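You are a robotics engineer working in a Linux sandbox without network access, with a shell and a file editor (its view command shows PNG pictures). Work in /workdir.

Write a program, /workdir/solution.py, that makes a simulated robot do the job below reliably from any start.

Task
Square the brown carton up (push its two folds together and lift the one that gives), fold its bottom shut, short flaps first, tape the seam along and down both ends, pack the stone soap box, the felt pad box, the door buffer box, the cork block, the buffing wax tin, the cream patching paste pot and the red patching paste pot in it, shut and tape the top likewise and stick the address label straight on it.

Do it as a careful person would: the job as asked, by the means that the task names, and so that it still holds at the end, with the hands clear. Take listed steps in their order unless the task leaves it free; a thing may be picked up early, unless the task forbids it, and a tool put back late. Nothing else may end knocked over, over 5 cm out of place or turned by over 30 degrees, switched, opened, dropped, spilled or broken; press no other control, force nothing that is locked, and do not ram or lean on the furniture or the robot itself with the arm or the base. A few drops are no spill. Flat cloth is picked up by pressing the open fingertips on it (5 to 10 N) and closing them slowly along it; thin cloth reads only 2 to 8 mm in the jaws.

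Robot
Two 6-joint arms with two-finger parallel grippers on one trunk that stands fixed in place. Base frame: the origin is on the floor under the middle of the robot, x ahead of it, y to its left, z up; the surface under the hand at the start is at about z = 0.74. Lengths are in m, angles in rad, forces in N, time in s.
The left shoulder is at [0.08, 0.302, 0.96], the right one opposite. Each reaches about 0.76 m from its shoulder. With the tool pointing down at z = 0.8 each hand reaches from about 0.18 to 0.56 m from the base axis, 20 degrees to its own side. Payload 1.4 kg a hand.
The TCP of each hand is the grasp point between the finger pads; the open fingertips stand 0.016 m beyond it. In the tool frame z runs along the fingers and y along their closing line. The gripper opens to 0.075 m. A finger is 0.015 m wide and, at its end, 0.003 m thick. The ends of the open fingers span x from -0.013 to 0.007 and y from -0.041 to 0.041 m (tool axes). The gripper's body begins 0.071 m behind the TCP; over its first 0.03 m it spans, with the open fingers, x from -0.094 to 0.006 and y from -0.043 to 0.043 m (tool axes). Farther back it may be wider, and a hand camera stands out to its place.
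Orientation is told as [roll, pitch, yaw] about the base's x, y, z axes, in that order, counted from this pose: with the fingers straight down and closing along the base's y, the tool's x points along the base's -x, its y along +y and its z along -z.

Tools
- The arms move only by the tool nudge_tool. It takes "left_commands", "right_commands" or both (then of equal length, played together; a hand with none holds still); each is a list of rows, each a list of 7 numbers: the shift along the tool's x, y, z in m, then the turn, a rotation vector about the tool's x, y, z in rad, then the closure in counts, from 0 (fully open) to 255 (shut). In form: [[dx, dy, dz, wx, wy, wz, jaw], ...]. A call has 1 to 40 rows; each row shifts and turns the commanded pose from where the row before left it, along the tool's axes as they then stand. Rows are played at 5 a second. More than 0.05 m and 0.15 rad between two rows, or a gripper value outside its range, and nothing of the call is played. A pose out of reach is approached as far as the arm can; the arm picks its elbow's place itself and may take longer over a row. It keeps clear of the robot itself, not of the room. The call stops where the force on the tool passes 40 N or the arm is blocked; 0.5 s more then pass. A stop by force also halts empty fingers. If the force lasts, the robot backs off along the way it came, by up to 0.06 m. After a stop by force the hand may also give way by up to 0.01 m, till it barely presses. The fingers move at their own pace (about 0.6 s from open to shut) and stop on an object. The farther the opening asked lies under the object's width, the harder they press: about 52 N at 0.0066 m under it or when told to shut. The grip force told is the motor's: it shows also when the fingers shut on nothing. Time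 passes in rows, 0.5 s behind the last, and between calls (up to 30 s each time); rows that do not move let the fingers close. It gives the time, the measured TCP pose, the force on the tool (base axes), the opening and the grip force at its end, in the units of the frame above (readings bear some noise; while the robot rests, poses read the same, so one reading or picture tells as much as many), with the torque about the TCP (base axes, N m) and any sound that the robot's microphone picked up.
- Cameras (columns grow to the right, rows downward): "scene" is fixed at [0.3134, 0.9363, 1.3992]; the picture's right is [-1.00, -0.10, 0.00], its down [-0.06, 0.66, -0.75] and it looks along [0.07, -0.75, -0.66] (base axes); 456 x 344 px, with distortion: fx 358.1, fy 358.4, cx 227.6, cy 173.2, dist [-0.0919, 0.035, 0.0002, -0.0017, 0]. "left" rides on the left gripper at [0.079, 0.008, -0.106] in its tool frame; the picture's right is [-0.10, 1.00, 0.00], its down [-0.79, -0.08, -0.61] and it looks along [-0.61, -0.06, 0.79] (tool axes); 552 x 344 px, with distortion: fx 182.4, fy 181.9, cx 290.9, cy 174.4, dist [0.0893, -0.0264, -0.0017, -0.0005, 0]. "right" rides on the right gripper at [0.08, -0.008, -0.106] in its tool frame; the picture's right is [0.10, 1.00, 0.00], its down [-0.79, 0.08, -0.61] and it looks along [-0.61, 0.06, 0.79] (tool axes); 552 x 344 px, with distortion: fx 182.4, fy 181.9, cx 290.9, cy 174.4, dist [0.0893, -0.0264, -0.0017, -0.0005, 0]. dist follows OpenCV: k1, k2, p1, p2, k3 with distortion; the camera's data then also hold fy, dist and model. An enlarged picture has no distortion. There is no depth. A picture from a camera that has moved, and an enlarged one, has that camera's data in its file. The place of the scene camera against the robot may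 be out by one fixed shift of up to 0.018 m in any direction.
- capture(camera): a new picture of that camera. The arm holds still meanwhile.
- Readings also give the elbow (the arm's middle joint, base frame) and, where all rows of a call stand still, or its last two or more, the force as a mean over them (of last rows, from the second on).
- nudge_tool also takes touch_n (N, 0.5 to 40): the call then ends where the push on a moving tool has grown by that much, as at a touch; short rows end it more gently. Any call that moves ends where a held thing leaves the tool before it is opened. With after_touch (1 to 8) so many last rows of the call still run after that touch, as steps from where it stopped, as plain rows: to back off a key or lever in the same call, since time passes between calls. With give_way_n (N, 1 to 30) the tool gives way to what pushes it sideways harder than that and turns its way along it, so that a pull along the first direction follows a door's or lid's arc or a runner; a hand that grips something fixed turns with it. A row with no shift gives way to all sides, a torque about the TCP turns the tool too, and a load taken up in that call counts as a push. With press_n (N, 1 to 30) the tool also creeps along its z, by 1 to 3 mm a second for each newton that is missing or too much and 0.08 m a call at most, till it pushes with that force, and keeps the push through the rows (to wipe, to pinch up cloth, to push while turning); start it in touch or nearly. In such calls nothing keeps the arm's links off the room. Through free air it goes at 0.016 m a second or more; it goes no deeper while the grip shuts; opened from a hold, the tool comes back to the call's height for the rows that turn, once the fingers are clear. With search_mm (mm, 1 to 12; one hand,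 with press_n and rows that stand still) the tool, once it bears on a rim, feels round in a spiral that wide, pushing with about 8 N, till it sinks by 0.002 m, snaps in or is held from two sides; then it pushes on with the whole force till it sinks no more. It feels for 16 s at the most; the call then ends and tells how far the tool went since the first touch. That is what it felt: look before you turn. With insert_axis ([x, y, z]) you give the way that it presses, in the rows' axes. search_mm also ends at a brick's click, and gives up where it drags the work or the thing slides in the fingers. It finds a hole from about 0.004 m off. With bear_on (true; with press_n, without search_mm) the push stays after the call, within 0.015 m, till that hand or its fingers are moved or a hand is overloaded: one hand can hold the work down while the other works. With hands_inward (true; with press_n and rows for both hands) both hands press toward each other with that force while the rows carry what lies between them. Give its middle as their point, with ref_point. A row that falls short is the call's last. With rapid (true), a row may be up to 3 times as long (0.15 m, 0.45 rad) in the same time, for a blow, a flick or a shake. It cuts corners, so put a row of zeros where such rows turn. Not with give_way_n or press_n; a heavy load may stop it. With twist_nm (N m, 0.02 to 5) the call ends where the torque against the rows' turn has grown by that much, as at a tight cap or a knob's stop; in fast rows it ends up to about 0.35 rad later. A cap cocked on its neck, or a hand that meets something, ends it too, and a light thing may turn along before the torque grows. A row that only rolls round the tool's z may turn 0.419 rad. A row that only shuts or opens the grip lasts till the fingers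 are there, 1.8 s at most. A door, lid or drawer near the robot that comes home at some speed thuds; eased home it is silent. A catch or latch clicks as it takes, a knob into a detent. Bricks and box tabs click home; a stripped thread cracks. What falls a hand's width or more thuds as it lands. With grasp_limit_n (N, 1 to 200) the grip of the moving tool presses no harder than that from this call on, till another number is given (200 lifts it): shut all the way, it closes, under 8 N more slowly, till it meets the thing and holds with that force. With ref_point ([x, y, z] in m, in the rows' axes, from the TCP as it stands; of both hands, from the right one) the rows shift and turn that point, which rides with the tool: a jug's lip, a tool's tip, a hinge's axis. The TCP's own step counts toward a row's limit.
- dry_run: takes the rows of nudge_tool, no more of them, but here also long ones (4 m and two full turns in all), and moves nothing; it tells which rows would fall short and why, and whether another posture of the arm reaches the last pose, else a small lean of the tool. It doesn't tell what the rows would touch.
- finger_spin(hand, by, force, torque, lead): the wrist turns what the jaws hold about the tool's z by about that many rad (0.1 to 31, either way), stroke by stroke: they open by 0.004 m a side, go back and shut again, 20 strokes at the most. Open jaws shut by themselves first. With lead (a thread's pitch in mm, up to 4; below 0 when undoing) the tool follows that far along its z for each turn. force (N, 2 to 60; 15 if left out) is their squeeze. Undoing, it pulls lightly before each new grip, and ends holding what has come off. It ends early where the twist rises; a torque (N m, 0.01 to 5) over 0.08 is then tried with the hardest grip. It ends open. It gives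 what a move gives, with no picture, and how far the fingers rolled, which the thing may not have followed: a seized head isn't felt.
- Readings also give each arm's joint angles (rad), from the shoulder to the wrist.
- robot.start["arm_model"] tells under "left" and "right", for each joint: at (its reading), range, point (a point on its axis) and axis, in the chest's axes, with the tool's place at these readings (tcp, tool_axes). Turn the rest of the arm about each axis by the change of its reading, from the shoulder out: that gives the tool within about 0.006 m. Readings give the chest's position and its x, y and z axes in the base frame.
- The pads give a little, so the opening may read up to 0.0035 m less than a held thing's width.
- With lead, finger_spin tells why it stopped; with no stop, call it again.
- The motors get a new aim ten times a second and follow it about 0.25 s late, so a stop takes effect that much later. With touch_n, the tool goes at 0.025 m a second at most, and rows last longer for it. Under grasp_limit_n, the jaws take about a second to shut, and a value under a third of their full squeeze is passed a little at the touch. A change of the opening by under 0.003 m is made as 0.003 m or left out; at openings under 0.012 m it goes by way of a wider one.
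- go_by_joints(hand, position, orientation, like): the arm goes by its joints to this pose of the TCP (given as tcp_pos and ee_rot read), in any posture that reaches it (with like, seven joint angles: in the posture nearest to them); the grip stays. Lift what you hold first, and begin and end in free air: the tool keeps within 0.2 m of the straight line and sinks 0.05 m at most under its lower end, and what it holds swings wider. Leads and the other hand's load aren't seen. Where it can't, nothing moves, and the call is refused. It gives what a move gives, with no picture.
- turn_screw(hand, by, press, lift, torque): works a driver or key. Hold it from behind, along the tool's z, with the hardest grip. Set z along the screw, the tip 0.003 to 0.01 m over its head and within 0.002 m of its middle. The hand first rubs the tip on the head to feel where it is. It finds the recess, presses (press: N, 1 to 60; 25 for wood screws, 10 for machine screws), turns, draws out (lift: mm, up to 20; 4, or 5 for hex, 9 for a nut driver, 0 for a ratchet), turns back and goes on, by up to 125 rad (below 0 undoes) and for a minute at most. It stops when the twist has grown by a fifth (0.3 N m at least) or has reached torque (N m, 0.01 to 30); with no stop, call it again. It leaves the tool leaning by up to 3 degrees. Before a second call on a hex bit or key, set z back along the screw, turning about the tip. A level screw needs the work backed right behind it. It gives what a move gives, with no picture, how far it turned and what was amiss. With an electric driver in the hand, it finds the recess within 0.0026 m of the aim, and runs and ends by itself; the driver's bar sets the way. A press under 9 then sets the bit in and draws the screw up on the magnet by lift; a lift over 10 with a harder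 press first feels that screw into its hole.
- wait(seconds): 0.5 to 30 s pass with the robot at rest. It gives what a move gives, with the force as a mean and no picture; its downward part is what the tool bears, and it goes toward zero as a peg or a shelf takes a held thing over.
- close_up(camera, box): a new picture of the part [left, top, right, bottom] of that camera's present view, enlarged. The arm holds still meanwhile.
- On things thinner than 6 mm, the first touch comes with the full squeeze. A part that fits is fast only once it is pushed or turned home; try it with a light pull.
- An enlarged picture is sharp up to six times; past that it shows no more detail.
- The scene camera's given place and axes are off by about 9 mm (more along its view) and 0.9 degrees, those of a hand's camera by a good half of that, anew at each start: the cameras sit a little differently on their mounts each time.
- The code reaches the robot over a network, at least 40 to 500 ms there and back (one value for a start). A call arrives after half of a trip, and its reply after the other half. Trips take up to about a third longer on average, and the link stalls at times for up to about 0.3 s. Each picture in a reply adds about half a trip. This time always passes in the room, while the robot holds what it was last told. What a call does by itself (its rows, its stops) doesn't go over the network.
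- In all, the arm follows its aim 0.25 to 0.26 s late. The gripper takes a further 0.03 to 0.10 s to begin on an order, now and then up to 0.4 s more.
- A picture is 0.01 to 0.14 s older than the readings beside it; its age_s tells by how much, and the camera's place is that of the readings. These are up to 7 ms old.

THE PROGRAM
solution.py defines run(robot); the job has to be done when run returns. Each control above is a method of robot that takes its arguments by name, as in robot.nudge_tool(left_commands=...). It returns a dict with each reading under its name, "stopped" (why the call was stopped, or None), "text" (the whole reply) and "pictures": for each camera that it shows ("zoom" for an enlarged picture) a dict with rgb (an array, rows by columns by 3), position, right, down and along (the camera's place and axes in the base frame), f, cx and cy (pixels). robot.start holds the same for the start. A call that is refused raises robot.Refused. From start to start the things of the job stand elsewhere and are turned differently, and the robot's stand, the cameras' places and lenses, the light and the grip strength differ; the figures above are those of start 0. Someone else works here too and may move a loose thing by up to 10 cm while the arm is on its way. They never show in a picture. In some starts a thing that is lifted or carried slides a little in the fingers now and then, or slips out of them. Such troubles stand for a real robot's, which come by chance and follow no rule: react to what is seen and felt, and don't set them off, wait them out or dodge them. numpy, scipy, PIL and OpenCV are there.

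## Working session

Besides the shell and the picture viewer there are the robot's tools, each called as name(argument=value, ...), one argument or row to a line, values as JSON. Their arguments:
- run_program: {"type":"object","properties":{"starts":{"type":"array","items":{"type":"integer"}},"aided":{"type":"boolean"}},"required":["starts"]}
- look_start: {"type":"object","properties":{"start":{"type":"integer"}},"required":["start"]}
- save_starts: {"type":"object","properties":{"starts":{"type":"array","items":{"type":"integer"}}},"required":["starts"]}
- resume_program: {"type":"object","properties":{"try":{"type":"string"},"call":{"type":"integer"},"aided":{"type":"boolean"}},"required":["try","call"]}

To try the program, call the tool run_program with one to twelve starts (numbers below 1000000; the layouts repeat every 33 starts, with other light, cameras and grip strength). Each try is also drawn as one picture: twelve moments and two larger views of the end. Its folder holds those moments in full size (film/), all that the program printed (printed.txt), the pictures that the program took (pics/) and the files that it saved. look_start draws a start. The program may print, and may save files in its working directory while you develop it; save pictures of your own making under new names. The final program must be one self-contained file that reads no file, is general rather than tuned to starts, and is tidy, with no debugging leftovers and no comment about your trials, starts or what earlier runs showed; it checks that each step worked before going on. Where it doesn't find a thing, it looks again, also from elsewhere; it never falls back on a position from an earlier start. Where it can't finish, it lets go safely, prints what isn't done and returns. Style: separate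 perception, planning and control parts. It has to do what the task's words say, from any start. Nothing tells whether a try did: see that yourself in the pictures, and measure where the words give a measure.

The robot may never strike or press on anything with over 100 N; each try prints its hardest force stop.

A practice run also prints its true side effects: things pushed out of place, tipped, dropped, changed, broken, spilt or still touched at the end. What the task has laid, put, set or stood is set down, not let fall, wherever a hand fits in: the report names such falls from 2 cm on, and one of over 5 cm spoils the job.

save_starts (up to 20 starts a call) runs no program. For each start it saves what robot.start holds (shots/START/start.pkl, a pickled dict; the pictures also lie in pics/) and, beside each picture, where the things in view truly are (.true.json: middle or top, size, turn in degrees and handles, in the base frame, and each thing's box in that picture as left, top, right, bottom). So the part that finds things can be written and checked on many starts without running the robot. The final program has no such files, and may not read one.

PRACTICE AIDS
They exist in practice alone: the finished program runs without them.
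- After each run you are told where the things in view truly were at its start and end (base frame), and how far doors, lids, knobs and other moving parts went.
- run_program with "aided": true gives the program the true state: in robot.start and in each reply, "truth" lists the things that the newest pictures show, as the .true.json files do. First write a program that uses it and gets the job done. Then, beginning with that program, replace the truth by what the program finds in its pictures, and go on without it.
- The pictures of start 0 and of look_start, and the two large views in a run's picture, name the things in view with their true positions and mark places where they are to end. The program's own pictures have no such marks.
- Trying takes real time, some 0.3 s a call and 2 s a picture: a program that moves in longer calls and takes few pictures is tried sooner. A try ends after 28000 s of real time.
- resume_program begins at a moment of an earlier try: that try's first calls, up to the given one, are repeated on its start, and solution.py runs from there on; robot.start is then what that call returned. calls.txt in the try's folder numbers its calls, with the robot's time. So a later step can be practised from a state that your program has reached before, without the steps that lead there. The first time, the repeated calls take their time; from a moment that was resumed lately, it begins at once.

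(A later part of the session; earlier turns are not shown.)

run_program(
  starts=[70,71,72,73],
  aided=true,
)

```text
start 70: the program ran to its end; ended at 1026 s after 478 calls; force stops 0; side effects: none; picture: runs/099_start70/film.png
truly, at the start (base frame, m): brown carton middle [0.369, 0.08, 0.742], turned -70.0 degrees; stone soap box middle [0.365, 0.462, 0.754], turned 89.0 degrees; brown carton inside top [0.327, 0.065, 0.818], turned -70.0 degrees; felt pad box middle [0.527, 0.339, 0.756], turned -14.0 degrees; door buffer box middle [0.586, 0.482, 0.752], turned 156.0 degrees; cork block middle [0.585, 0.089, 0.753], turned 98.0 degrees; buffing wax tin middle [0.319, 0.325, 0.755], turned 171.0 degrees; patching paste pot middle [0.436, 0.323, 0.76], turned -92.0 degrees; patching paste pot middle [0.292, 0.442, 0.76], turned -166.0 degrees; address label middle [0.568, -0.445, 0.815], turned -106.0 degrees; brown carton front bottom flap middle [0.285, 0.05, 0.742], turned to 0.0 degrees (shut 90.0, open 0.0); brown carton left bottom flap middle [0.277, 0.085, 0.748], turned to 0.0 degrees (shut 90.0, open 0.0); brown carton back bottom flap middle [0.335, -0.091, 0.751], turned to 0.0 degrees (shut 90.0, open 0.0); brown carton left wall middle [0.357, 0.113, 0.748], turned to 2.0 degrees (shut 90.0, open 0.0); brown carton back wall middle [0.419, -0.061, 0.751], turned to 178.0 degrees (shut 90.0, open 0.0); brown carton front top flap middle [0.453, 0.11, 0.742], turned to 0.0 degrees (shut 90.0, open 0.0)
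truly, at the end (base frame, m): brown carton middle [0.521, 0.071, 0.792], turned -87.0 degrees; stone soap box middle [0.411, -0.001, 0.761], turned -93.0 degrees; brown carton inside top [0.445, 0.067, 0.748], turned -87.0 degrees; felt pad box middle [0.402, 0.076, 0.762], turned -88.0 degrees; door buffer box middle [0.47, 0.147, 0.76], turned -81.0 degrees; cork block middle [0.487, 0.005, 0.76], turned 14.0 degrees; buffing wax tin middle [0.483, 0.07, 0.758], turned 83.0 degrees; patching paste pot middle [0.403, 0.069, 0.797], turned 174.0 degrees; patching paste pot middle [0.482, 0.064, 0.793], turned 64.0 degrees; address label middle [0.405, 0.072, 0.845], turned 4.0 degrees; red tape gun middle [0.458, -0.273, 0.769], turned 7.0 degrees; brown carton back top flap middle [0.406, 0.059, 0.843], turned to 90.2 degrees (shut 90.0, open 0.0); brown carton front top flap middle [0.483, 0.069, 0.843], turned to 90.2 degrees (shut 90.0, open 0.0); brown carton left bottom flap middle [0.443, 0.138, 0.745], turned to 89.7 degrees (shut 90.0, open 0.0); brown carton back wall middle [0.368, 0.057, 0.792], turned to 92.6 degrees (shut 90.0, open 0.0); label feeder middle [0.593, -0.452, 0.777], turned -106.0 degrees
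truly, parts that move: brown carton front bottom flap turns from 90 (shut) to 0 (open) degrees: 0 at the start, 0 to 90.4 on the way, 90 at the end; brown carton left bottom flap turns from 90 (shut) to 0 (open) degrees: 0 at the start, 0 to 152.2 on the way, 89.7 at the end; brown carton back bottom flap turns from 90 (shut) to 0 (open) degrees: 0 at the start, 0 to 90.4 on the way, 90 at the end; brown carton left wall turns from 90 (shut) to 0 (open) degrees: 2 at the start, 2 to 135 on the way, 87.4 at the end; brown carton back wall turns from 90 (shut) to 0 (open) degrees: 178 at the start, 45 to 178 on the way, 92.6 at the end; brown carton front top flap turns from 90 (shut) to 0 (open) degrees: 0 at the start, 0 to 90.4 on the way, 90.2 at the end; brown carton left top flap turns from 90 (shut) to 0 (open) degrees: 0 at the start, -89.1 to 150.8 on the way, 91.5 at the end; brown carton right bottom flap turns from 90 (shut) to 0 (open) degrees: -0 at the start, -0 to 151.8 on the way, 89.7 at the end

start 71: the program ran to its end; ended at 1143 s after 487 calls; force stops 0; side effects: none; picture: runs/099_start71/film.png
truly, at the start (base frame, m): brown carton middle [0.463, 0.069, 0.742], turned -68.0 degrees; stone soap box middle [0.629, 0.473, 0.754], turned 19.0 degrees; brown carton inside top [0.422, 0.053, 0.818], turned -68.0 degrees; felt pad box middle [0.478, 0.44, 0.756], turned -125.0 degrees; door buffer box middle [0.571, 0.353, 0.752], turned -180.0 degrees; cork block middle [0.544, 0.264, 0.753], turned -131.0 degrees; buffing wax tin middle [0.36, 0.279, 0.755], turned -118.0 degrees; patching paste pot middle [0.4, 0.402, 0.76], turned -12.0 degrees; patching paste pot middle [0.442, 0.286, 0.76], turned 68.0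 degrees; address label middle [0.53, -0.453, 0.815], turned -103.0 degrees; brown carton front bottom flap middle [0.381, 0.036, 0.742], turned to 0.0 degrees (shut 90.0, open 0.0); brown carton left bottom flap middle [0.371, 0.07, 0.748], turned to 0.0 degrees (shut 90.0, open 0.0); brown carton back bottom flap middle [0.436, -0.103, 0.751], turned to 0.0 degrees (shut 90.0, open 0.0); brown carton left wall middle [0.45, 0.102, 0.748], turned to 2.0 degrees (shut 90.0, open 0.0); brown carton back wall middle [0.519, -0.07, 0.751], turned to 178.0 degrees (shut 90.0, open 0.0); brown carton left top flap middle [0.529, 0.133, 0.748], turned to 0.0 degrees (shut 90.0, open 0.0)
truly, at the end (base frame, m): brown carton middle [0.511, 0.07, 0.792], turned -91.0 degrees; stone soap box middle [0.399, 0.005, 0.761], turned -96.0 degrees; brown carton inside top [0.435, 0.071, 0.748], turned -91.0 degrees; felt pad box middle [0.397, 0.079, 0.762], turned 88.0 degrees; door buffer box middle [0.469, 0.143, 0.76], turned 91.0 degrees; cork block middle [0.475, -0.001, 0.76], turned -170.0 degrees; buffing wax tin middle [0.471, 0.069, 0.758], turned 142.0 degrees; patching paste pot middle [0.394, 0.072, 0.797], turned -124.0 degrees; patching paste pot middle [0.47, 0.065, 0.793], turned -16.0 degrees; address label middle [0.401, 0.072, 0.845], turned 0.0 degrees; brown carton left top flap middle [0.437, 0.142, 0.838], turned to 91.3 degrees (shut 90.0, open 0.0); brown carton left wall middle [0.436, 0.18, 0.792], turned to 87.4 degrees (shut 90.0, open 0.0); red tape gun middle [0.458, -0.274, 0.769], turned 6.0 degrees; brown carton back top flap middle [0.396, 0.065, 0.843], turned to 90.1 degrees (shut 90.0, open 0.0); brown carton front top flap middle [0.473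, 0.071, 0.843], turned to 90.2 degrees (shut 90.0, open 0.0); brown carton left bottom flap middle [0.437, 0.142, 0.745], turned to 89.7 degrees (shut 90.0, open 0.0)
truly, parts that move: brown carton front bottom flap turns from 90 (shut) to 0 (open) degrees: 0 at the start, 0 to 90.4 on the way, 90 at the end; brown carton left bottom flap turns from 90 (shut) to 0 (open) degrees: 0 at the start, 0 to 154 on the way, 89.7 at the end; brown carton back bottom flap turns from 90 (shut) to 0 (open) degrees: 0 at the start, 0 to 90.4 on the way, 90 at the end; brown carton left wall turns from 90 (shut) to 0 (open) degrees: 2 at the start, 2 to 135 on the way, 87.4 at the end; brown carton back wall turns from 90 (shut) to 0 (open) degrees: 178 at the start, 45 to 178 on the way, 92.6 at the end; brown carton left top flap turns from 90 (shut) to 0 (open) degrees: 0 at the start, -87.5 to 150.7 on the way, 91.3 at the end; brown carton right bottom flap turns from 90 (shut) to 0 (open) degrees: -0 at the start, -0 to 151.8 on the way, 89.7 at the end; brown carton front top flap turns from 90 (shut) to 0 (open) degrees: 0 at the start, 0 to 90.3 on the way, 90.2 at the end

start 72: the program ran to its end; ended at 1296 s after 555 calls; force stops 0; side effects: none; picture: runs/099_start72/film.png
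truly, at the start (base frame, m): brown carton middle [0.331, 0.056, 0.742], turned -57.0 degrees; stone soap box middle [0.312, 0.43, 0.754], turned 107.0 degrees; brown carton inside top [0.293, 0.032, 0.818], turned -57.0 degrees; felt pad box middle [0.412, 0.409, 0.756], turned -106.0 degrees; door buffer box middle [0.412, 0.315, 0.752], turned 50.0 degrees; cork block middle [0.517, 0.189, 0.753], turned -63.0 degrees; buffing wax tin middle [0.515, 0.356, 0.755], turned 43.0 degrees; patching paste pot middle [0.301, 0.253, 0.76], turned 67.0 degrees; patching paste pot middle [0.638, 0.226, 0.76], turned -108.0 degrees; address label middle [0.404, -0.479, 0.815], turned -101.0 degrees; brown carton front bottom flap middle [0.256, 0.008, 0.742], turned to 0.0 degrees (shut 90.0, open 0.0); brown carton left bottom flap middle [0.24, 0.04, 0.748], turned to 0.0 degrees (shut 90.0, open 0.0); brown carton back bottom flap middle [0.337, -0.118, 0.751], turned to 0.0 degrees (shut 90.0, open 0.0); brown carton left wall middle [0.312, 0.085, 0.748], turned to 2.0 degrees (shut 90.0, open 0.0); brown carton back wall middle [0.412, -0.07, 0.751], turned to 178.0 degrees (shut 90.0, open 0.0); brown carton front top flap middle [0.406, 0.104, 0.742], turned to 0.0 degrees (shut 90.0, open 0.0)
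truly, at the end (base frame, m): brown carton middle [0.525, 0.08, 0.792], turned -88.0 degrees; stone soap box middle [0.417, 0.007, 0.761], turned -92.0 degrees; brown carton inside top [0.448, 0.077, 0.748], turned -88.0 degrees; felt pad box middle [0.409, 0.082, 0.761], turned 90.0 degrees; door buffer box middle [0.48, 0.145, 0.76], turned -89.0 degrees; cork block middle [0.491, 0.013, 0.76], turned -166.0 degrees; buffing wax tin middle [0.484, 0.079, 0.758], turned -49.0 degrees; patching paste pot middle [0.41, 0.072, 0.797], turned 1.0 degrees; patching paste pot middle [0.482, 0.083, 0.793], turned 177.0 degrees; address label middle [0.417, 0.078, 0.845], turned 2.0 degrees; red tape gun middle [0.408, -0.323, 0.769], turned 7.0 degrees; label feeder middle [0.43, -0.484, 0.777], turned -101.0 degrees; brown carton back top flap middle [0.41, 0.069, 0.843], turned to 90.1 degrees (shut 90.0, open 0.0); brown carton front top flap middle [0.486, 0.078, 0.843], turned to 90.2 degrees (shut 90.0, open 0.0); brown carton left bottom flap middle [0.447, 0.147, 0.745], turned to 89.7 degrees (shut 90.0, open 0.0); brown carton back wall middle [0.371, 0.067, 0.792], turned to 92.5 degrees (shut 90.0, open 0.0)
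truly, parts that move: brown carton front bottom flap turns from 90 (shut) to 0 (open) degrees: 0 at the start, 0 to 90.4 on the way, 90 at the end; brown carton left bottom flap turns from 90 (shut) to 0 (open) degrees: 0 at the start, 0 to 153.4 on the way, 89.7 at the end; brown carton back bottom flap turns from 90 (shut) to 0 (open) degrees: 0 at the start, 0 to 90.4 on the way, 90 at the end; brown carton left wall turns from 90 (shut) to 0 (open) degrees: 2 at the start, 2 to 135 on the way, 87.5 at the end; brown carton back wall turns from 90 (shut) to 0 (open) degrees: 178 at the start, 45 to 178 on the way, 92.5 at the end; brown carton front top flap turns from 90 (shut) to 0 (open) degrees: 0 at the start, -0.3 to 90.4 on the way, 90.2 at the end; brown carton left top flap turns from 90 (shut) to 0 (open) degrees: 0 at the start, -87.3 to 150.8 on the way, 91.4 at the end; brown carton right bottom flap turns from 90 (shut) to 0 (open) degrees: -0 at the start, -0 to 152.2 on the way, 89.7 at the end

start 73: the program ran to its end; ended at 349 s after 155 calls; force stops 0; side effects: none; picture: runs/099_start73/film.png
truly, at the start (base frame, m): stone soap box middle [0.419, 0.427, 0.754], turned -51.0 degrees; brown carton inside top [0.481, 0.113, 0.818], turned -105.0 degrees; felt pad box middle [0.675, 0.214, 0.756], turned -42.0 degrees; door buffer box middle [0.524, 0.504, 0.752], turned -29.0 degrees; cork block middle [0.658, 0.37, 0.753], turned -25.0 degrees; buffing wax tin middle [0.406, 0.314, 0.755], turned -174.0 degrees; patching paste pot middle [0.351, 0.163, 0.76], turned -162.0 degrees; patching paste pot middle [0.54, 0.392, 0.76], turned 91.0 degrees; address label middle [0.445, -0.47, 0.815], turned -82.0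 degrees; brown carton back bottom flap middle [0.399, -0.02, 0.751], turned to 0.0 degrees (shut 90.0, open 0.0); brown carton left bottom flap middle [0.451, 0.157, 0.748], turned to 0.0 degrees (shut 90.0, open 0.0); brown carton front bottom flap middle [0.438, 0.124, 0.742], turned to 0.0 degrees (shut 90.0, open 0.0); brown carton back wall middle [0.485, -0.043, 0.751], turned to 178.0 degrees (shut 90.0, open 0.0); brown carton left wall middle [0.533, 0.135, 0.748], turned to 2.0 degrees (shut 90.0, open 0.0); brown carton back top flap middle [0.571, -0.067, 0.751], turned to 0.0 degrees (shut 90.0, open 0.0); brown carton left top flap middle [0.615, 0.113, 0.748], turned to 0.0 degrees (shut 90.0, open 0.0)
truly, at the end (base frame, m): brown carton middle [0.476, 0.093, 0.742], turned -92.0 degrees; stone soap box middle [0.419, 0.427, 0.754], turned -51.0 degrees; brown carton inside top [0.431, 0.095, 0.818], turned -92.0 degrees; felt pad box middle [0.468, 0.35, 0.756], turned -63.0 degrees; door buffer box middle [0.524, 0.504, 0.752], turned -29.0 degrees; cork block middle [0.658, 0.37, 0.753], turned -25.0 degrees; buffing wax tin middle [0.406, 0.314, 0.755], turned -174.0 degrees; patching paste pot middle [0.547, 0.321, 0.76], turned -133.0 degrees; patching paste pot middle [0.54, 0.392, 0.76], turned 91.0 degrees; address label middle [0.445, -0.47, 0.815], turned -82.0 degrees; brown carton left bottom flap middle [0.393, 0.143, 0.784], turned to 0.1 degrees (shut 90.0, open 0.0); label feeder middle [0.471, -0.466, 0.777], turned -82.0 degrees; brown carton left wall middle [0.478, 0.14, 0.784], turned to 31.2 degrees (shut 90.0, open 0.0); brown carton left top flap middle [0.562, 0.137, 0.784], turned to 0.1 degrees (shut 90.0, open 0.0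); brown carton front bottom flap middle [0.387, 0.097, 0.742], turned to 0.0 degrees (shut 90.0, open 0.0); brown carton right bottom flap middle [0.384, -0.078, 0.781], turned to 0.2 degrees (shut 90.0, open 0.0)
truly, parts that move: brown carton back bottom flap turns from 90 (shut) to 0 (open) degrees: 0 at the start, 0 to 0.2 on the way, 0.2 at the end; brown carton left bottom flap turns from 90 (shut) to 0 (open) degrees: 0 at the start, 0 to 0.1 on the way, 0.1 at the end; brown carton front bottom flap turns from 90 (shut) to 0 (open) degrees: 0 at the start, 0 to 0.1 on the way, 0 at the end; brown carton back wall turns from 90 (shut) to 0 (open) degrees: 178 at the start, 85.8 to 178 on the way, 148.8 at the end; brown carton left wall turns from 90 (shut) to 0 (open) degrees: 2 at the start, 2 to 94.3 on the way, 31.2 at the end; brown carton back top flap turns from 90 (shut) to 0 (open) degrees: 0 at the start, 0 to 0.2 on the way, 0.2 at the end; brown carton left top flap turns from 90 (shut) to 0 (open) degrees: 0 at the start, 0 to 0.1 on the way, 0.1 at the end; brown carton right bottom flap turns from 90 (shut) to 0 (open) degrees: -0 at the start, -0 to 0.2 on the way, 0.2 at the end
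```

```bash
cd /workdir; cat runs/099_start73/log.txt | cut -c1-220; cat runs/099_start73/printed.txt; for s in 70 71 72; do echo == $s; grep -E 'FAILED|STOP|margin|put|ston\(|cwd|back_off|SEARCH|heard' runs/099_start$s/log.txt | cut -c1-260; cat runs/099_start$s/printed.txt; done
```

```text
cwd /workdir/runs/099_start73
fix [ 0.0077 -0.0061  2.7278] res [0. 2. 1. 0. 1. 1.]
label(471,-456,10.6) gun(556,-236,9.4) stone(406,441,-49.5) red p(528,410,0.0) cream(350,173,0.0) door (508,522,152.3) felt (670,239,-39.5) buffi(398,327,0.0) cork (647,394,68.2) flat(509,47,-12.0) bench (300,6,2.5)
CKPT 00 call 50 t 67.9
#52 still gun 1.12/v0.87 (556,-238,9.2) d2,-0 z0
#57 lift gun True w22
#62 still gun 1.06/v0.84 (383,-586,39.8) d4,-0 z0
#67 still felt pad  1.08/v1.00 (676,240,-39.5) d6,0 z0
#71 lift felt pad  True w43 turn0 p36 r0 a0 s0
#78 still cream pat 0.91/v1.00 (351,173,0.0) d2,0 z0
#82 lift cream pat True w45 turn-23 p16 r0 a0 s0
CKPT 01 call 86 t 171.1
#89 still flat 1.00/v0.90 (507,42,-11.0) d6,1 z0
#94 still flat 1.08/v0.83 (471,2,-2.3) d20,-2 z0
#101 push_folds 0 False z-0.4 [-4 28 10] s305 W=2.0 |[476, 61, 742] y-92 t0
#104 still flat 1.14/v0.80 (470,-21,-0.6) d22,2 z0
#112 push_folds -0.002 False z0.4 [ 3 -1  0] s352 [ 11 -24  -1] s350 W=2.0 |[478, 55, 742] y-91 t0
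#115 still flat 1.10/v0.82 (474,-22,-0.6) d4,0 z0
#122 push_folds 0.002 False z-0.2 [-5 29 10] s303 W=2.0 |[477, 36, 742] y-90 t0
#125 still flat 1.10/v0.83 (473,-44,0.9) d22,2 z0
#130 still flat 1.15/v0.80 (467,-25,0.5) d12,1 z0
#137 push_folds -0.001 True z-0.0 [ 2 -2  0] s354 [ 6 10 11] s321 W=51.3 |[470, 55, 742] y-88 t0
FAILED 2 square_up Trouble("the carton can't be made out")  0.50/e0.28/v0.90 0.50/e0.28/v0.90 0.56/e0.31/v0.92 0.55/e0.31/v0.92 0.53/e0.29/v0.87 0.51/e0.27/v0.94
#152 back_off
== 70
cwd /workdir/runs/099_start70
    #179 heard snap
#244 put [-1  1 -1]
#260 put [ 0 -2 -1]
#278 put [-1  0  0]
#294 put [ 3 -1  4]
#307 put [2 0 1]
#324 put [-1  0  0]
#341 put [ 1 -1  1]
ston(-66,-35,7 y-6 t0) felt(13,-40,6 y-2 t4) door(79,30,8 y6 t0) cork(-63,42,7 y11 t0) buff(1,39,4 y-10 t0) patc(9,-40,38 y81 t4) patc(-4,39,34 y-29 t0)
    #404 heard snap, rip
    #412 heard rip, snap, rip
    #414 heard snap
#475 back_off
== 71
cwd /workdir/runs/099_start71
    #178 heard snap
#254 put [3 1 0]
#269 put [ 3 -2 -1]
#286 put [0 1 1]
#302 put [ 5 -2  0]
#319 put [-1 -1 -1]
#337 put [-1 -1  0]
#355 put [ 1 -2 -1]
ston(-64,-33,7 y-4 t0) felt(13,-37,6 y-1 t4) door(75,35,8 y2 t0) cork(-70,43,7 y12 t0) buff(1,37,4 y53 t0) patc(7,-40,37 y-33 t4) patc(-3,37,34 y75 t0)
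    #425 heard rip, snap, rip
    #427 heard snap
#484 back_off
== 72
cwd /workdir/runs/099_start72
    #191 heard snap
#257 put [ 3 -1  2]
#271 put [2 0 2]
#286 put [ 0 -1  4]
#303 put [ 3 -1  4]
#319 put [-1  1 -1]
#336 put [ 1  0 -1]
#354 put [-2  1  5]
ston(-66,-33,7 y-4 t0) felt(13,-39,6 y-2 t4) door(70,35,8 y-2 t0) cork(-63,40,7 y12 t0) buff(3,36,4 y39 t0) patc(5,-38,37 y90 t4) patc(6,35,34 y85 t0)
    #424 heard rip, snap, rip
    #426 heard snap
    #451 heard snap, rip
    #459 heard rip, snap, rip
    #461 heard snap
    #485 heard snap, rip
    #493 heard rip, snap, rip
    #495 heard snap
#552 back_off
```

```bash
cd /workdir; cat src/70_flow.py
```

```text
def until(done, move, tries, complaint):
    """Repeat a move, which looks at what it has done, until that is as it should be."""
    for _ in range(tries):
        if done():
            return
        move()
    if not done():
        raise Trouble(complaint)


class Job:
    """The steps of the job. Each does what is left of it, looks at the result, and tries again where that falls short."""

    def __init__(self, robot):
        self.rig = Rig(robot)
        self.hands = Hands(self.rig)
        self.places = {}                                  # of the goods on the bench, the flat carton, the gun and the label
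        self.eyes = self.bench = self.board = self.stations = self.carton = self.gun_home = self.gun_spot = None

    def note(self, thing, place):
        """Remember where a thing is; with None, that it isn't on the bench."""
        self.places.pop(thing, None)
        self.hands.blocks.pop(thing, None)
        if place:
            self.places[thing], self.hands.blocks[thing] = place, block_of(thing, place)

    def blocks_but(self, *things):
        return [block for thing, block in self.hands.blocks.items() if thing not in things]

    def loose_goods(self):
        return [good for good in GOODS if good in self.places]

    # Mishaps ----------------------------------------------------------------------------------------------------------

    def carry_out(self, step):
        """Do a step, and go on with it after a halt."""
        stop = None
        for _ in range(5):
            try:
                if stop:
                    self.recover(stop)
                return step()
            except Stopped as halt:
                stop = halt
        raise stop

    def attempt(self, move, *arguments):
        """Make a move whose result is looked at anyway, recovering if it is halted."""
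        try:
            return move(*arguments)
        except Stopped as stop:
            return self.recover(stop)

    def recover(self, stop):
        """Back off, put what the hands hold back where it came from, and find what they have dropped."""
        lost = isinstance(stop, Dropped) and self.hands.emptied(stop.hand)
        if lost:
            self.note(lost.thing, Place(self.rig.tip(stop.hand), 0))
        self.hands.back_off()
        self.put_back()
        if lost:
            self.find(lost.thing)

    def put_back(self):
        for hand, hold in list(self.hands.held.items()):
            self.set_down(hand, hold.place, hold.pose)

    def set_down(self, hand, place, pose):
        thing = self.hands.held[hand].thing
        try:
            self.hands.set_down(hand, pose)
        finally:
            if hand not in self.hands.held:
                self.note(thing, place)

    def let_go(self):
        """Put down what a hand still holds, and take both hands clear."""
        for move in (self.hands.back_off, self.put_back, lambda: self.hands.go(**ASIDE)):
            try:
                move()
            except (Trouble, self.rig.robot.Refused) as trouble:
                print(f'While letting go: {trouble}.')

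    # Looking ----------------------------------------------------------------------------------------------------------

    def survey(self):
        """Calibrate the arms on a look round, and find the things in its pictures."""
        rig = self.rig
        calibration = Calibration(rig.arms)
        for poses in [[(pose[:3], facing(0, *pose[3:])) for pose in pair] for pair in SURVEY] + [REST.values()]:
            self.hands.go(OPEN, **dict(zip(HANDS, poses)))
            for hand in HANDS:
                calibration.add(rig.look(hand))
                if sum(mark[0] == hand for mark in calibration.marks) < 4:
                    calibration.add_fingers(rig.look(hand, FINGER_BOX))
        if calibration.solve() > 0.0015:
            raise Trouble("the hand cameras' pictures of the bench don't agree")
        for hand in HANDS:
            rig.arms[hand].goal = rig.pose(hand)
        self.eyes = Eyes(rig, calibration.views)
        self.take_stock([self.eyes.sight_of(view) for view in calibration.views])

    def take_stock(self, sights):
        self.bench, self.board = find_bench(sights), find_board(sights)
        if self.board:
            self.hands.blocks['board'] = self.board
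        self.stations = Stations(self.bench, self.board.front if self.board else np.inf)
        for thing, place in find_things(FIGURES, sights, self.room_for(*FIGURES), 0.72).items():
            self.note(thing, place)
        for thing in FIGURES:
            if thing not in self.places:
                self.find(thing)

    def room_for(self, *things):
        """A test of points: on the bench, not behind the leaflet, and not where another thing is."""
        others = [place.centre for thing, place in self.places.items() if thing not in things]

        def allowed(points):
            tests = [self.bench.inside(points) > -0.005, *(np.linalg.norm(points - other, axis=-1) > 0.03 for other in others)]
            return np.all(tests + ([self.board.behind.level_distances(points) > 0] if self.board else []), 0)

        return allowed

    def search(self, thing):
        """Look for a thing where it last was, from several sides, and then all over the bench. Returns whether it is found."""
        hand, other = HANDS[::-1] if thing in ('gun', 'label') else HANDS
        poses = view_poses(hand, self.places[thing].centre, 0.38, 25) if thing in self.places else []
        poses += [view_poses(hand, np.array([x, y * SIDE[hand], BENCH]), 0.38, 25)[0] for x, y in SEARCH_POINTS]
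        self.hands.go(**{other: ASIDE[other]})
        sights = []
        for pose, enough in zip(poses, [0.85] * 2 + [0.72] * (len(poses) - 3) + [0.6]):
            self.attempt(lambda: self.hands.go(0, **{hand: pose}))
            sights.append(self.eyes.look(hand))
            place = find_things([thing], sights, self.room_for(thing), enough).get(thing)
            if place:
                self.note(thing, None if thing in GOODS and self.carton and self.carton.encloses(place) else place)
                return True
        return False

    def find(self, thing):
        if not self.search(thing):
            raise Trouble(f"the {thing} can't be found")

    def still_there(self, thing, *hands, reach=0.02):
        """Look at a thing from where these hands are. Returns how it fits if it is as it was, and else finds it anew."""
        figure, old = FIGURES[thing], self.places[thing]
        found = (fit_near if thing in GOODS else fit)(figure.shape, [self.eyes.look(hand) for hand in hands], old, reach,
                                                      min(figure.swing, 15))
        if not found.beats(0.66):
            return self.find(thing)
        self.note(thing, found.place)
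        return found if found.place.near(old, 0.02, 10) else None

    def see_carton(self, *expected, **flaps):
        """Find the carton in the best fitting of the expected states; flaps gives ranges for angles that aren't known."""
        self.note('flat', None)
        blocks = {('carton', i): carton.block() for i, carton in enumerate(expected)}
        self.hands.blocks.pop('carton', None)
        self.hands.blocks.update(blocks)
        middle = expected[0].place.at(z=(BENCH + expected[0].block().top) / 2)
        for poses, radius in zip(LOOKOUTS, (0.22, 0.33, 0.33)):
            self.attempt(lambda: self.hands.go(0, **poses))
            sights = [self.eyes.look(hand, middle, radius) for hand in HANDS]
            for reach, swing in ((0.035, 14), (0.13, 45)):
                carton, found = max((fit_carton(carton, sights, reach, swing, flaps) for carton in expected),
                                    key=lambda pair: pair[1].score)
                if found.edges > 0.45:
                    for name in blocks:
                        del self.hands.blocks[name]
                    self.carton, self.hands.blocks['carton'] = carton, carton.block()
                    return sights
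        raise Trouble("the carton can't be made out")

    # The goods and the gun --------------------------------------------------------------------------------------------

    def move_good(self, good, to_pack, keep_clear=()):
        """Pack a good, or set it down where it is handier and off these blocks.

        Returns False if there is no way to do that now; else the good's place, or its being gone, tells how it went."""
        blocks, spot = self.blocks_but(good), None
        grasp = find_grasp(good, self.places[good], blocks, to_pack)
        if not grasp and not to_pack:
            return self.pull_nearer(good)
        if not to_pack:
            spot = find_spot(grasp, self.stations.spots, blocks, list(keep_clear), True)
            spot = spot or keep_clear and find_spot(grasp, self.stations.spots, blocks, list(keep_clear), False)
        if not grasp or not (to_pack or spot):
            return False
        self.attempt(self.carry_good, grasp, spot)
        if to_pack:
            self.see_carton(self.carton)
        return True

    def pull_nearer(self, good):
        """Slide a good that lies far off toward the robot. Returns whether that was tried."""
        place = self.places[good]
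        way = norm(at_height(place.centre - shoulder_of('left'), 0)) > 0.6 and tug_way(good, place, self.blocks_but(good))
        if way:
            self.attempt(self.hands.tug, way)
            self.note(good, Place(place.centre + way[2][0] - way[1][0], place.yaw))
            self.find(good)
        return bool(way)

    def carry_good(self, grasp, spot):
        good, hands = grasp.good, self.hands
        hands.go(grasp.opening, left=hover('left', grasp.taking(self.places[good])))
        self.rig.settle('left')
        found = self.still_there(good, 'left')
        if not (found and fits(grasp.taking(found.place), grasp.opening, self.blocks_but(good), 0.003) and hands.lift_good(grasp, found)):
            return
        self.note(good, None)
        if spot:
            self.set_down('left', *spot)
            return
        hands.put_in(grasp, self.carton.place)
        if not in_slot(good, SLOTS[good].place(self.carton.place), SLOTS[good].floor, self.eyes.look('left')):
            self.search(good)

    def take_gun(self, to_work):
        def take():
            self.hands.go(GUN_OPENING, right=shifted(handle_pose(self.places['gun'], to_work), Z * 0.09))
            if self.still_there('gun', 'right') and self.hands.lift_gun(self.places['gun'], to_work):
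                self.gun_home = self.gun_home or self.places['gun']
                self.note('gun', None)

        until(lambda: 'right' in self.hands.held, take, 5, "the tape gun can't be taken up")

    def move_gun(self, place):
        def move():
            self.take_gun(False)
            self.set_down('right', place, handle_pose(place, False))
            self.still_there('gun', 'right')

        until(lambda: self.places['gun'].near(place, 0.018, 10), move, 3, "the tape gun can't be laid in its place")

    def make_room(self):
        """Lay the gun aside so that it can be taken up for work, and clear the middle of the bench of goods."""
        self.gun_spot = self.gun_spot or find_gun_spot(self.bench, self.blocks_but('gun'))
        if self.gun_spot is None:
            raise Trouble('there is no room to turn the tape gun')
        self.move_gun(self.gun_spot)
        self.hands.go(right=ASIDE['right'])
        zones = [self.stations.room] + [block_of('flat', self.places['flat'].toward(self.stations.flat, part)) for part in (0.3, 0.65)]

        def in_the_way():
            return [good for good in GOODS
                    if min(zone.level_distances(good.outline(self.places[good], BENCH)).min() for zone in zones) < 0.003]

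        until(lambda: not in_the_way(), lambda: any(self.move_good(good, False, zones) for good in in_the_way()), 14,
              "the goods can't be cleared out of the carton's way")

    # The carton -------------------------------------------------------------------------------------------------------

    def bring_flat(self):
        """Slide the flat carton to where both hands reach its folds."""
        end = self.stations.flat

        def see():
            self.hands.go(0, **REST)
            self.still_there('flat', *HANDS, reach=0.05)

        def drag():
            start = self.places['flat']
            self.hands.go(0, **{hand: within_reach(hand, shifted(drag_way(hand, start, end)[0], Z * 0.1)) for hand in HANDS})
            self.attempt(self.hands.drag_flat, start, end)
            self.note('flat', end)
            see()

        see()
        until(lambda: self.places['flat'].near(end, 0.022, 6), drag, 6, "the flat carton can't be brought within reach")
        return self.places['flat']

    def square_up(self):
        rises = iter((0, -0.002, 0.002, -0.001, -0.0035, 0.001, 0.0035))

        def raise_walls():
            flat = self.bring_flat()
            at_fold = self.attempt(self.hands.push_folds, flat, next(rises))
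            if at_fold:
                self.attempt(self.hands.raise_walls, flat, at_fold)
                self.see_carton(Carton(flat.moved(FLAT_WALL + 0.012), 'bottom', True))

        until(lambda: self.carton, raise_walls, 7, 'neither fold gives')
        self.keep_square()

    def keep_square(self):
        """Bend the lying tube's walls past square again for as long as they lean."""
        def bend():
            shear = self.carton.angles['shear']
            flat = self.carton.place.moved(-FLAT_WALL - HALF_WIDTH * sind(shear))
            at_fold = fold_way(flat, 0)
            self.hands.go(FOLD_OPENING, left=ASIDE['left'], right=shifted(at_fold(90 + shear), Z * 0.03 - flat.left * 0.02))
            self.rig.play(self.rig.path('right').line(at_fold(90 + shear), step=0.01).hold(2, push=-Z * 4))
            self.attempt(self.hands.set_walls, flat, at_fold, 90 + shear)
            self.see_carton(self.carton.changed(flat.moved(FLAT_WALL)))

        until(lambda: self.carton.angles['shear'] > -7, bend, 3, "the carton doesn't stay square")

    def roll(self, after):
        """A quarter turn away from the robot."""
        def turn():
            if self.carton.lying:
                self.keep_square()
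            self.attempt(self.hands.clamp, roll_steps(self.carton, after.place))
            self.see_carton(after, self.carton)

        until(lambda: self.carton.lying == after.lying, turn, 4, "the carton can't be turned over")

    def stand_up(self):
        self.roll(Carton(self.stations.fold, 'bottom', False))

    def turn_over(self):
        if self.carton.end == 'bottom':
            self.roll(Carton(self.stations.lying, 'top', True))
        self.roll(Carton(self.stations.pack, 'top', False))

    def slide_to(self, place, distance=0.015, degrees=6):
        def slide():
            self.attempt(self.hands.clamp, slide_steps(self.carton, place))
            self.see_carton(self.carton.changed(place), self.carton)

        until(lambda: self.carton.place.near(place, distance, degrees), slide, 5, "the carton can't be slid into place")

    def fold(self, flaps, station, peak, seconds, rest, enough):
        """At a station, bend two flaps to a peak, from which they spring back to about rest, until both stay past enough."""
        def bend():
            self.slide_to(*station)
            self.attempt(self.hands.fold_pair, self.carton, flaps == SHORT_FLAPS, peak, seconds)
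            self.see_carton(self.carton.changed(**dict.fromkeys(flaps, rest)),
                            **dict.fromkeys(flaps, (min(rest - 25, 0), max(rest + 25, 0))))

        until(lambda: all(self.carton.angles[name] / enough > 1 for name in flaps), bend, 4, "the flaps don't stay where they are bent")

    def fold_shut(self):
        self.fold(SHORT_FLAPS, (self.stations.fold if self.carton.end == 'bottom' else self.stations.pack, 0.03, 9), 151, 20, 90, 78)
        self.fold(LONG_FLAPS, (self.stations.long_flaps[self.carton.end],), 92, 4, 52, 35)

    def tape(self):
        def lay_tape():
            self.slide_to(self.stations.tape, 0.03, 10)
            carton = self.carton
            self.hands.go(left=ASIDE['left'])
            if not self.places['gun'].near(self.gun_spot, 0.03, 15):
                self.move_gun(self.gun_spot)
            self.take_gun(True)
            self.attempt(self.hands.run_tape, carton.place, RIM[carton.end] + CARD / 2)
            self.attempt(self.put_back)
            self.see_carton(carton.changed(far=90, near=90), carton.changed(far=55, near=55))

        until(lambda: self.carton.is_shut() and self.taped(), lay_tape, 3, "the tape doesn't lie along the seam and down both ends")

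    def taped(self):
        carton = self.carton
        self.hands.go(left=REST['left'], right=end_view(carton.place))
        left, right = [self.eyes.look(hand, carton.place.at(0.05 * SIDE[hand], 0, RIM[carton.end] - 0.02), 0.16) for hand in HANDS]
        return min(max(tape_cover(carton, sight, 0) for sight in (left, right)),
                   tape_cover(carton, left, 1), tape_cover(carton, right, -1)) > 0.7

    def pack(self):
        def pack_one():
            self.slide_to(self.stations.pack, 0.03, 9)
            loose = self.loose_goods()
            ready = [good for good in loose if SLOTS[good].on not in loose]
            if any(self.move_good(good, True) or self.move_good(good, False) for good in ready):
                return
            waiting = [good for good in loose if good not in ready + shifted_aside]
            if not waiting:
                raise Trouble('some goods are out of reach: ' + ', '.join(map(str, loose)))
            shifted_aside.append(waiting[0])
            self.move_good(waiting[0], False)

        shifted_aside = []
        self.fold(SHORT_FLAPS, (self.stations.pack,), -90, 6, -50, -30)
        until(lambda: not self.loose_goods(), pack_one, 24, "the goods can't all be packed")

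    def put_gun_back(self):
        self.slide_to(label_plan(self.places['label'], self.stations.labels)[0])
        self.move_gun(self.gun_home)

    def take_label(self):
        """Peel the label off its feeder. Returns how far the fingers are skewed on it."""
        for _ in range(4):
            self.slide_to(label_plan(self.places['label'], self.stations.labels)[0])
            self.hands.go(LABEL_OPENING, right=view_poses('right', self.places['label'].at(z=FEEDER_TOP), 0.2, 30)[0])
            if not self.still_there('label', 'right'):
                continue
            label = self.places['label']
            _, tilt, skew = label_plan(label, [self.carton.place])
            self.hands.peel_label(label, peel_way(label, tilt, skew))
            if not fit(FIGURES['label'].shape, [self.eyes.look('right')], label, 0.012, 5).beats(0.8):
                return skew
            self.hands.emptied('right')
        raise Trouble("the label can't be taken")

    def stick_label(self):
        if not self.label_lies(self.see_carton(self.carton), 0.05, 40):
            skew = self.take_label()
            self.attempt(self.hands.lay_label, self.carton.place, lay_way(self.carton.place, skew))
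        self.attempt(self.hands.rub_label, self.carton.place)
        if not self.label_lies(self.see_carton(self.carton), 0.03, 8):
            raise Trouble("the label doesn't lie straight on the carton")

    def label_lies(self, sights, distance, degrees):
        place = Place(self.carton.place.at(0, LABEL_ACROSS), self.carton.place.yaw + 90)
        found = fit(label_figure(RIM['top'] + CARD).shape, sights, place, 0.05, 40)
        return found.beats(0.66) and found.place.near(place, distance, degrees)


def run(robot):
    job = Job(robot)
    steps = [('find the things', job.survey), ('make room', job.make_room), ('square the carton up', job.square_up),
             ('stand it up', job.stand_up), ('fold its bottom shut', job.fold_shut), ('tape the bottom', job.tape),
             ('turn it over', job.turn_over), ('pack it', job.pack), ('fold its top shut', job.fold_shut),
             ('tape the top', job.tape), ('put the tape gun back', job.put_gun_back), ('stick the label on', job.stick_label)]
    for i, (_, step) in enumerate(steps):
        try:
            job.carry_out(step)
        except (Trouble, robot.Refused) as trouble:
            print(f'Stopped: {trouble}. Not done: ' + ', '.join(what for what, _ in steps[i:]) + '.')
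            break
    job.let_go()
```

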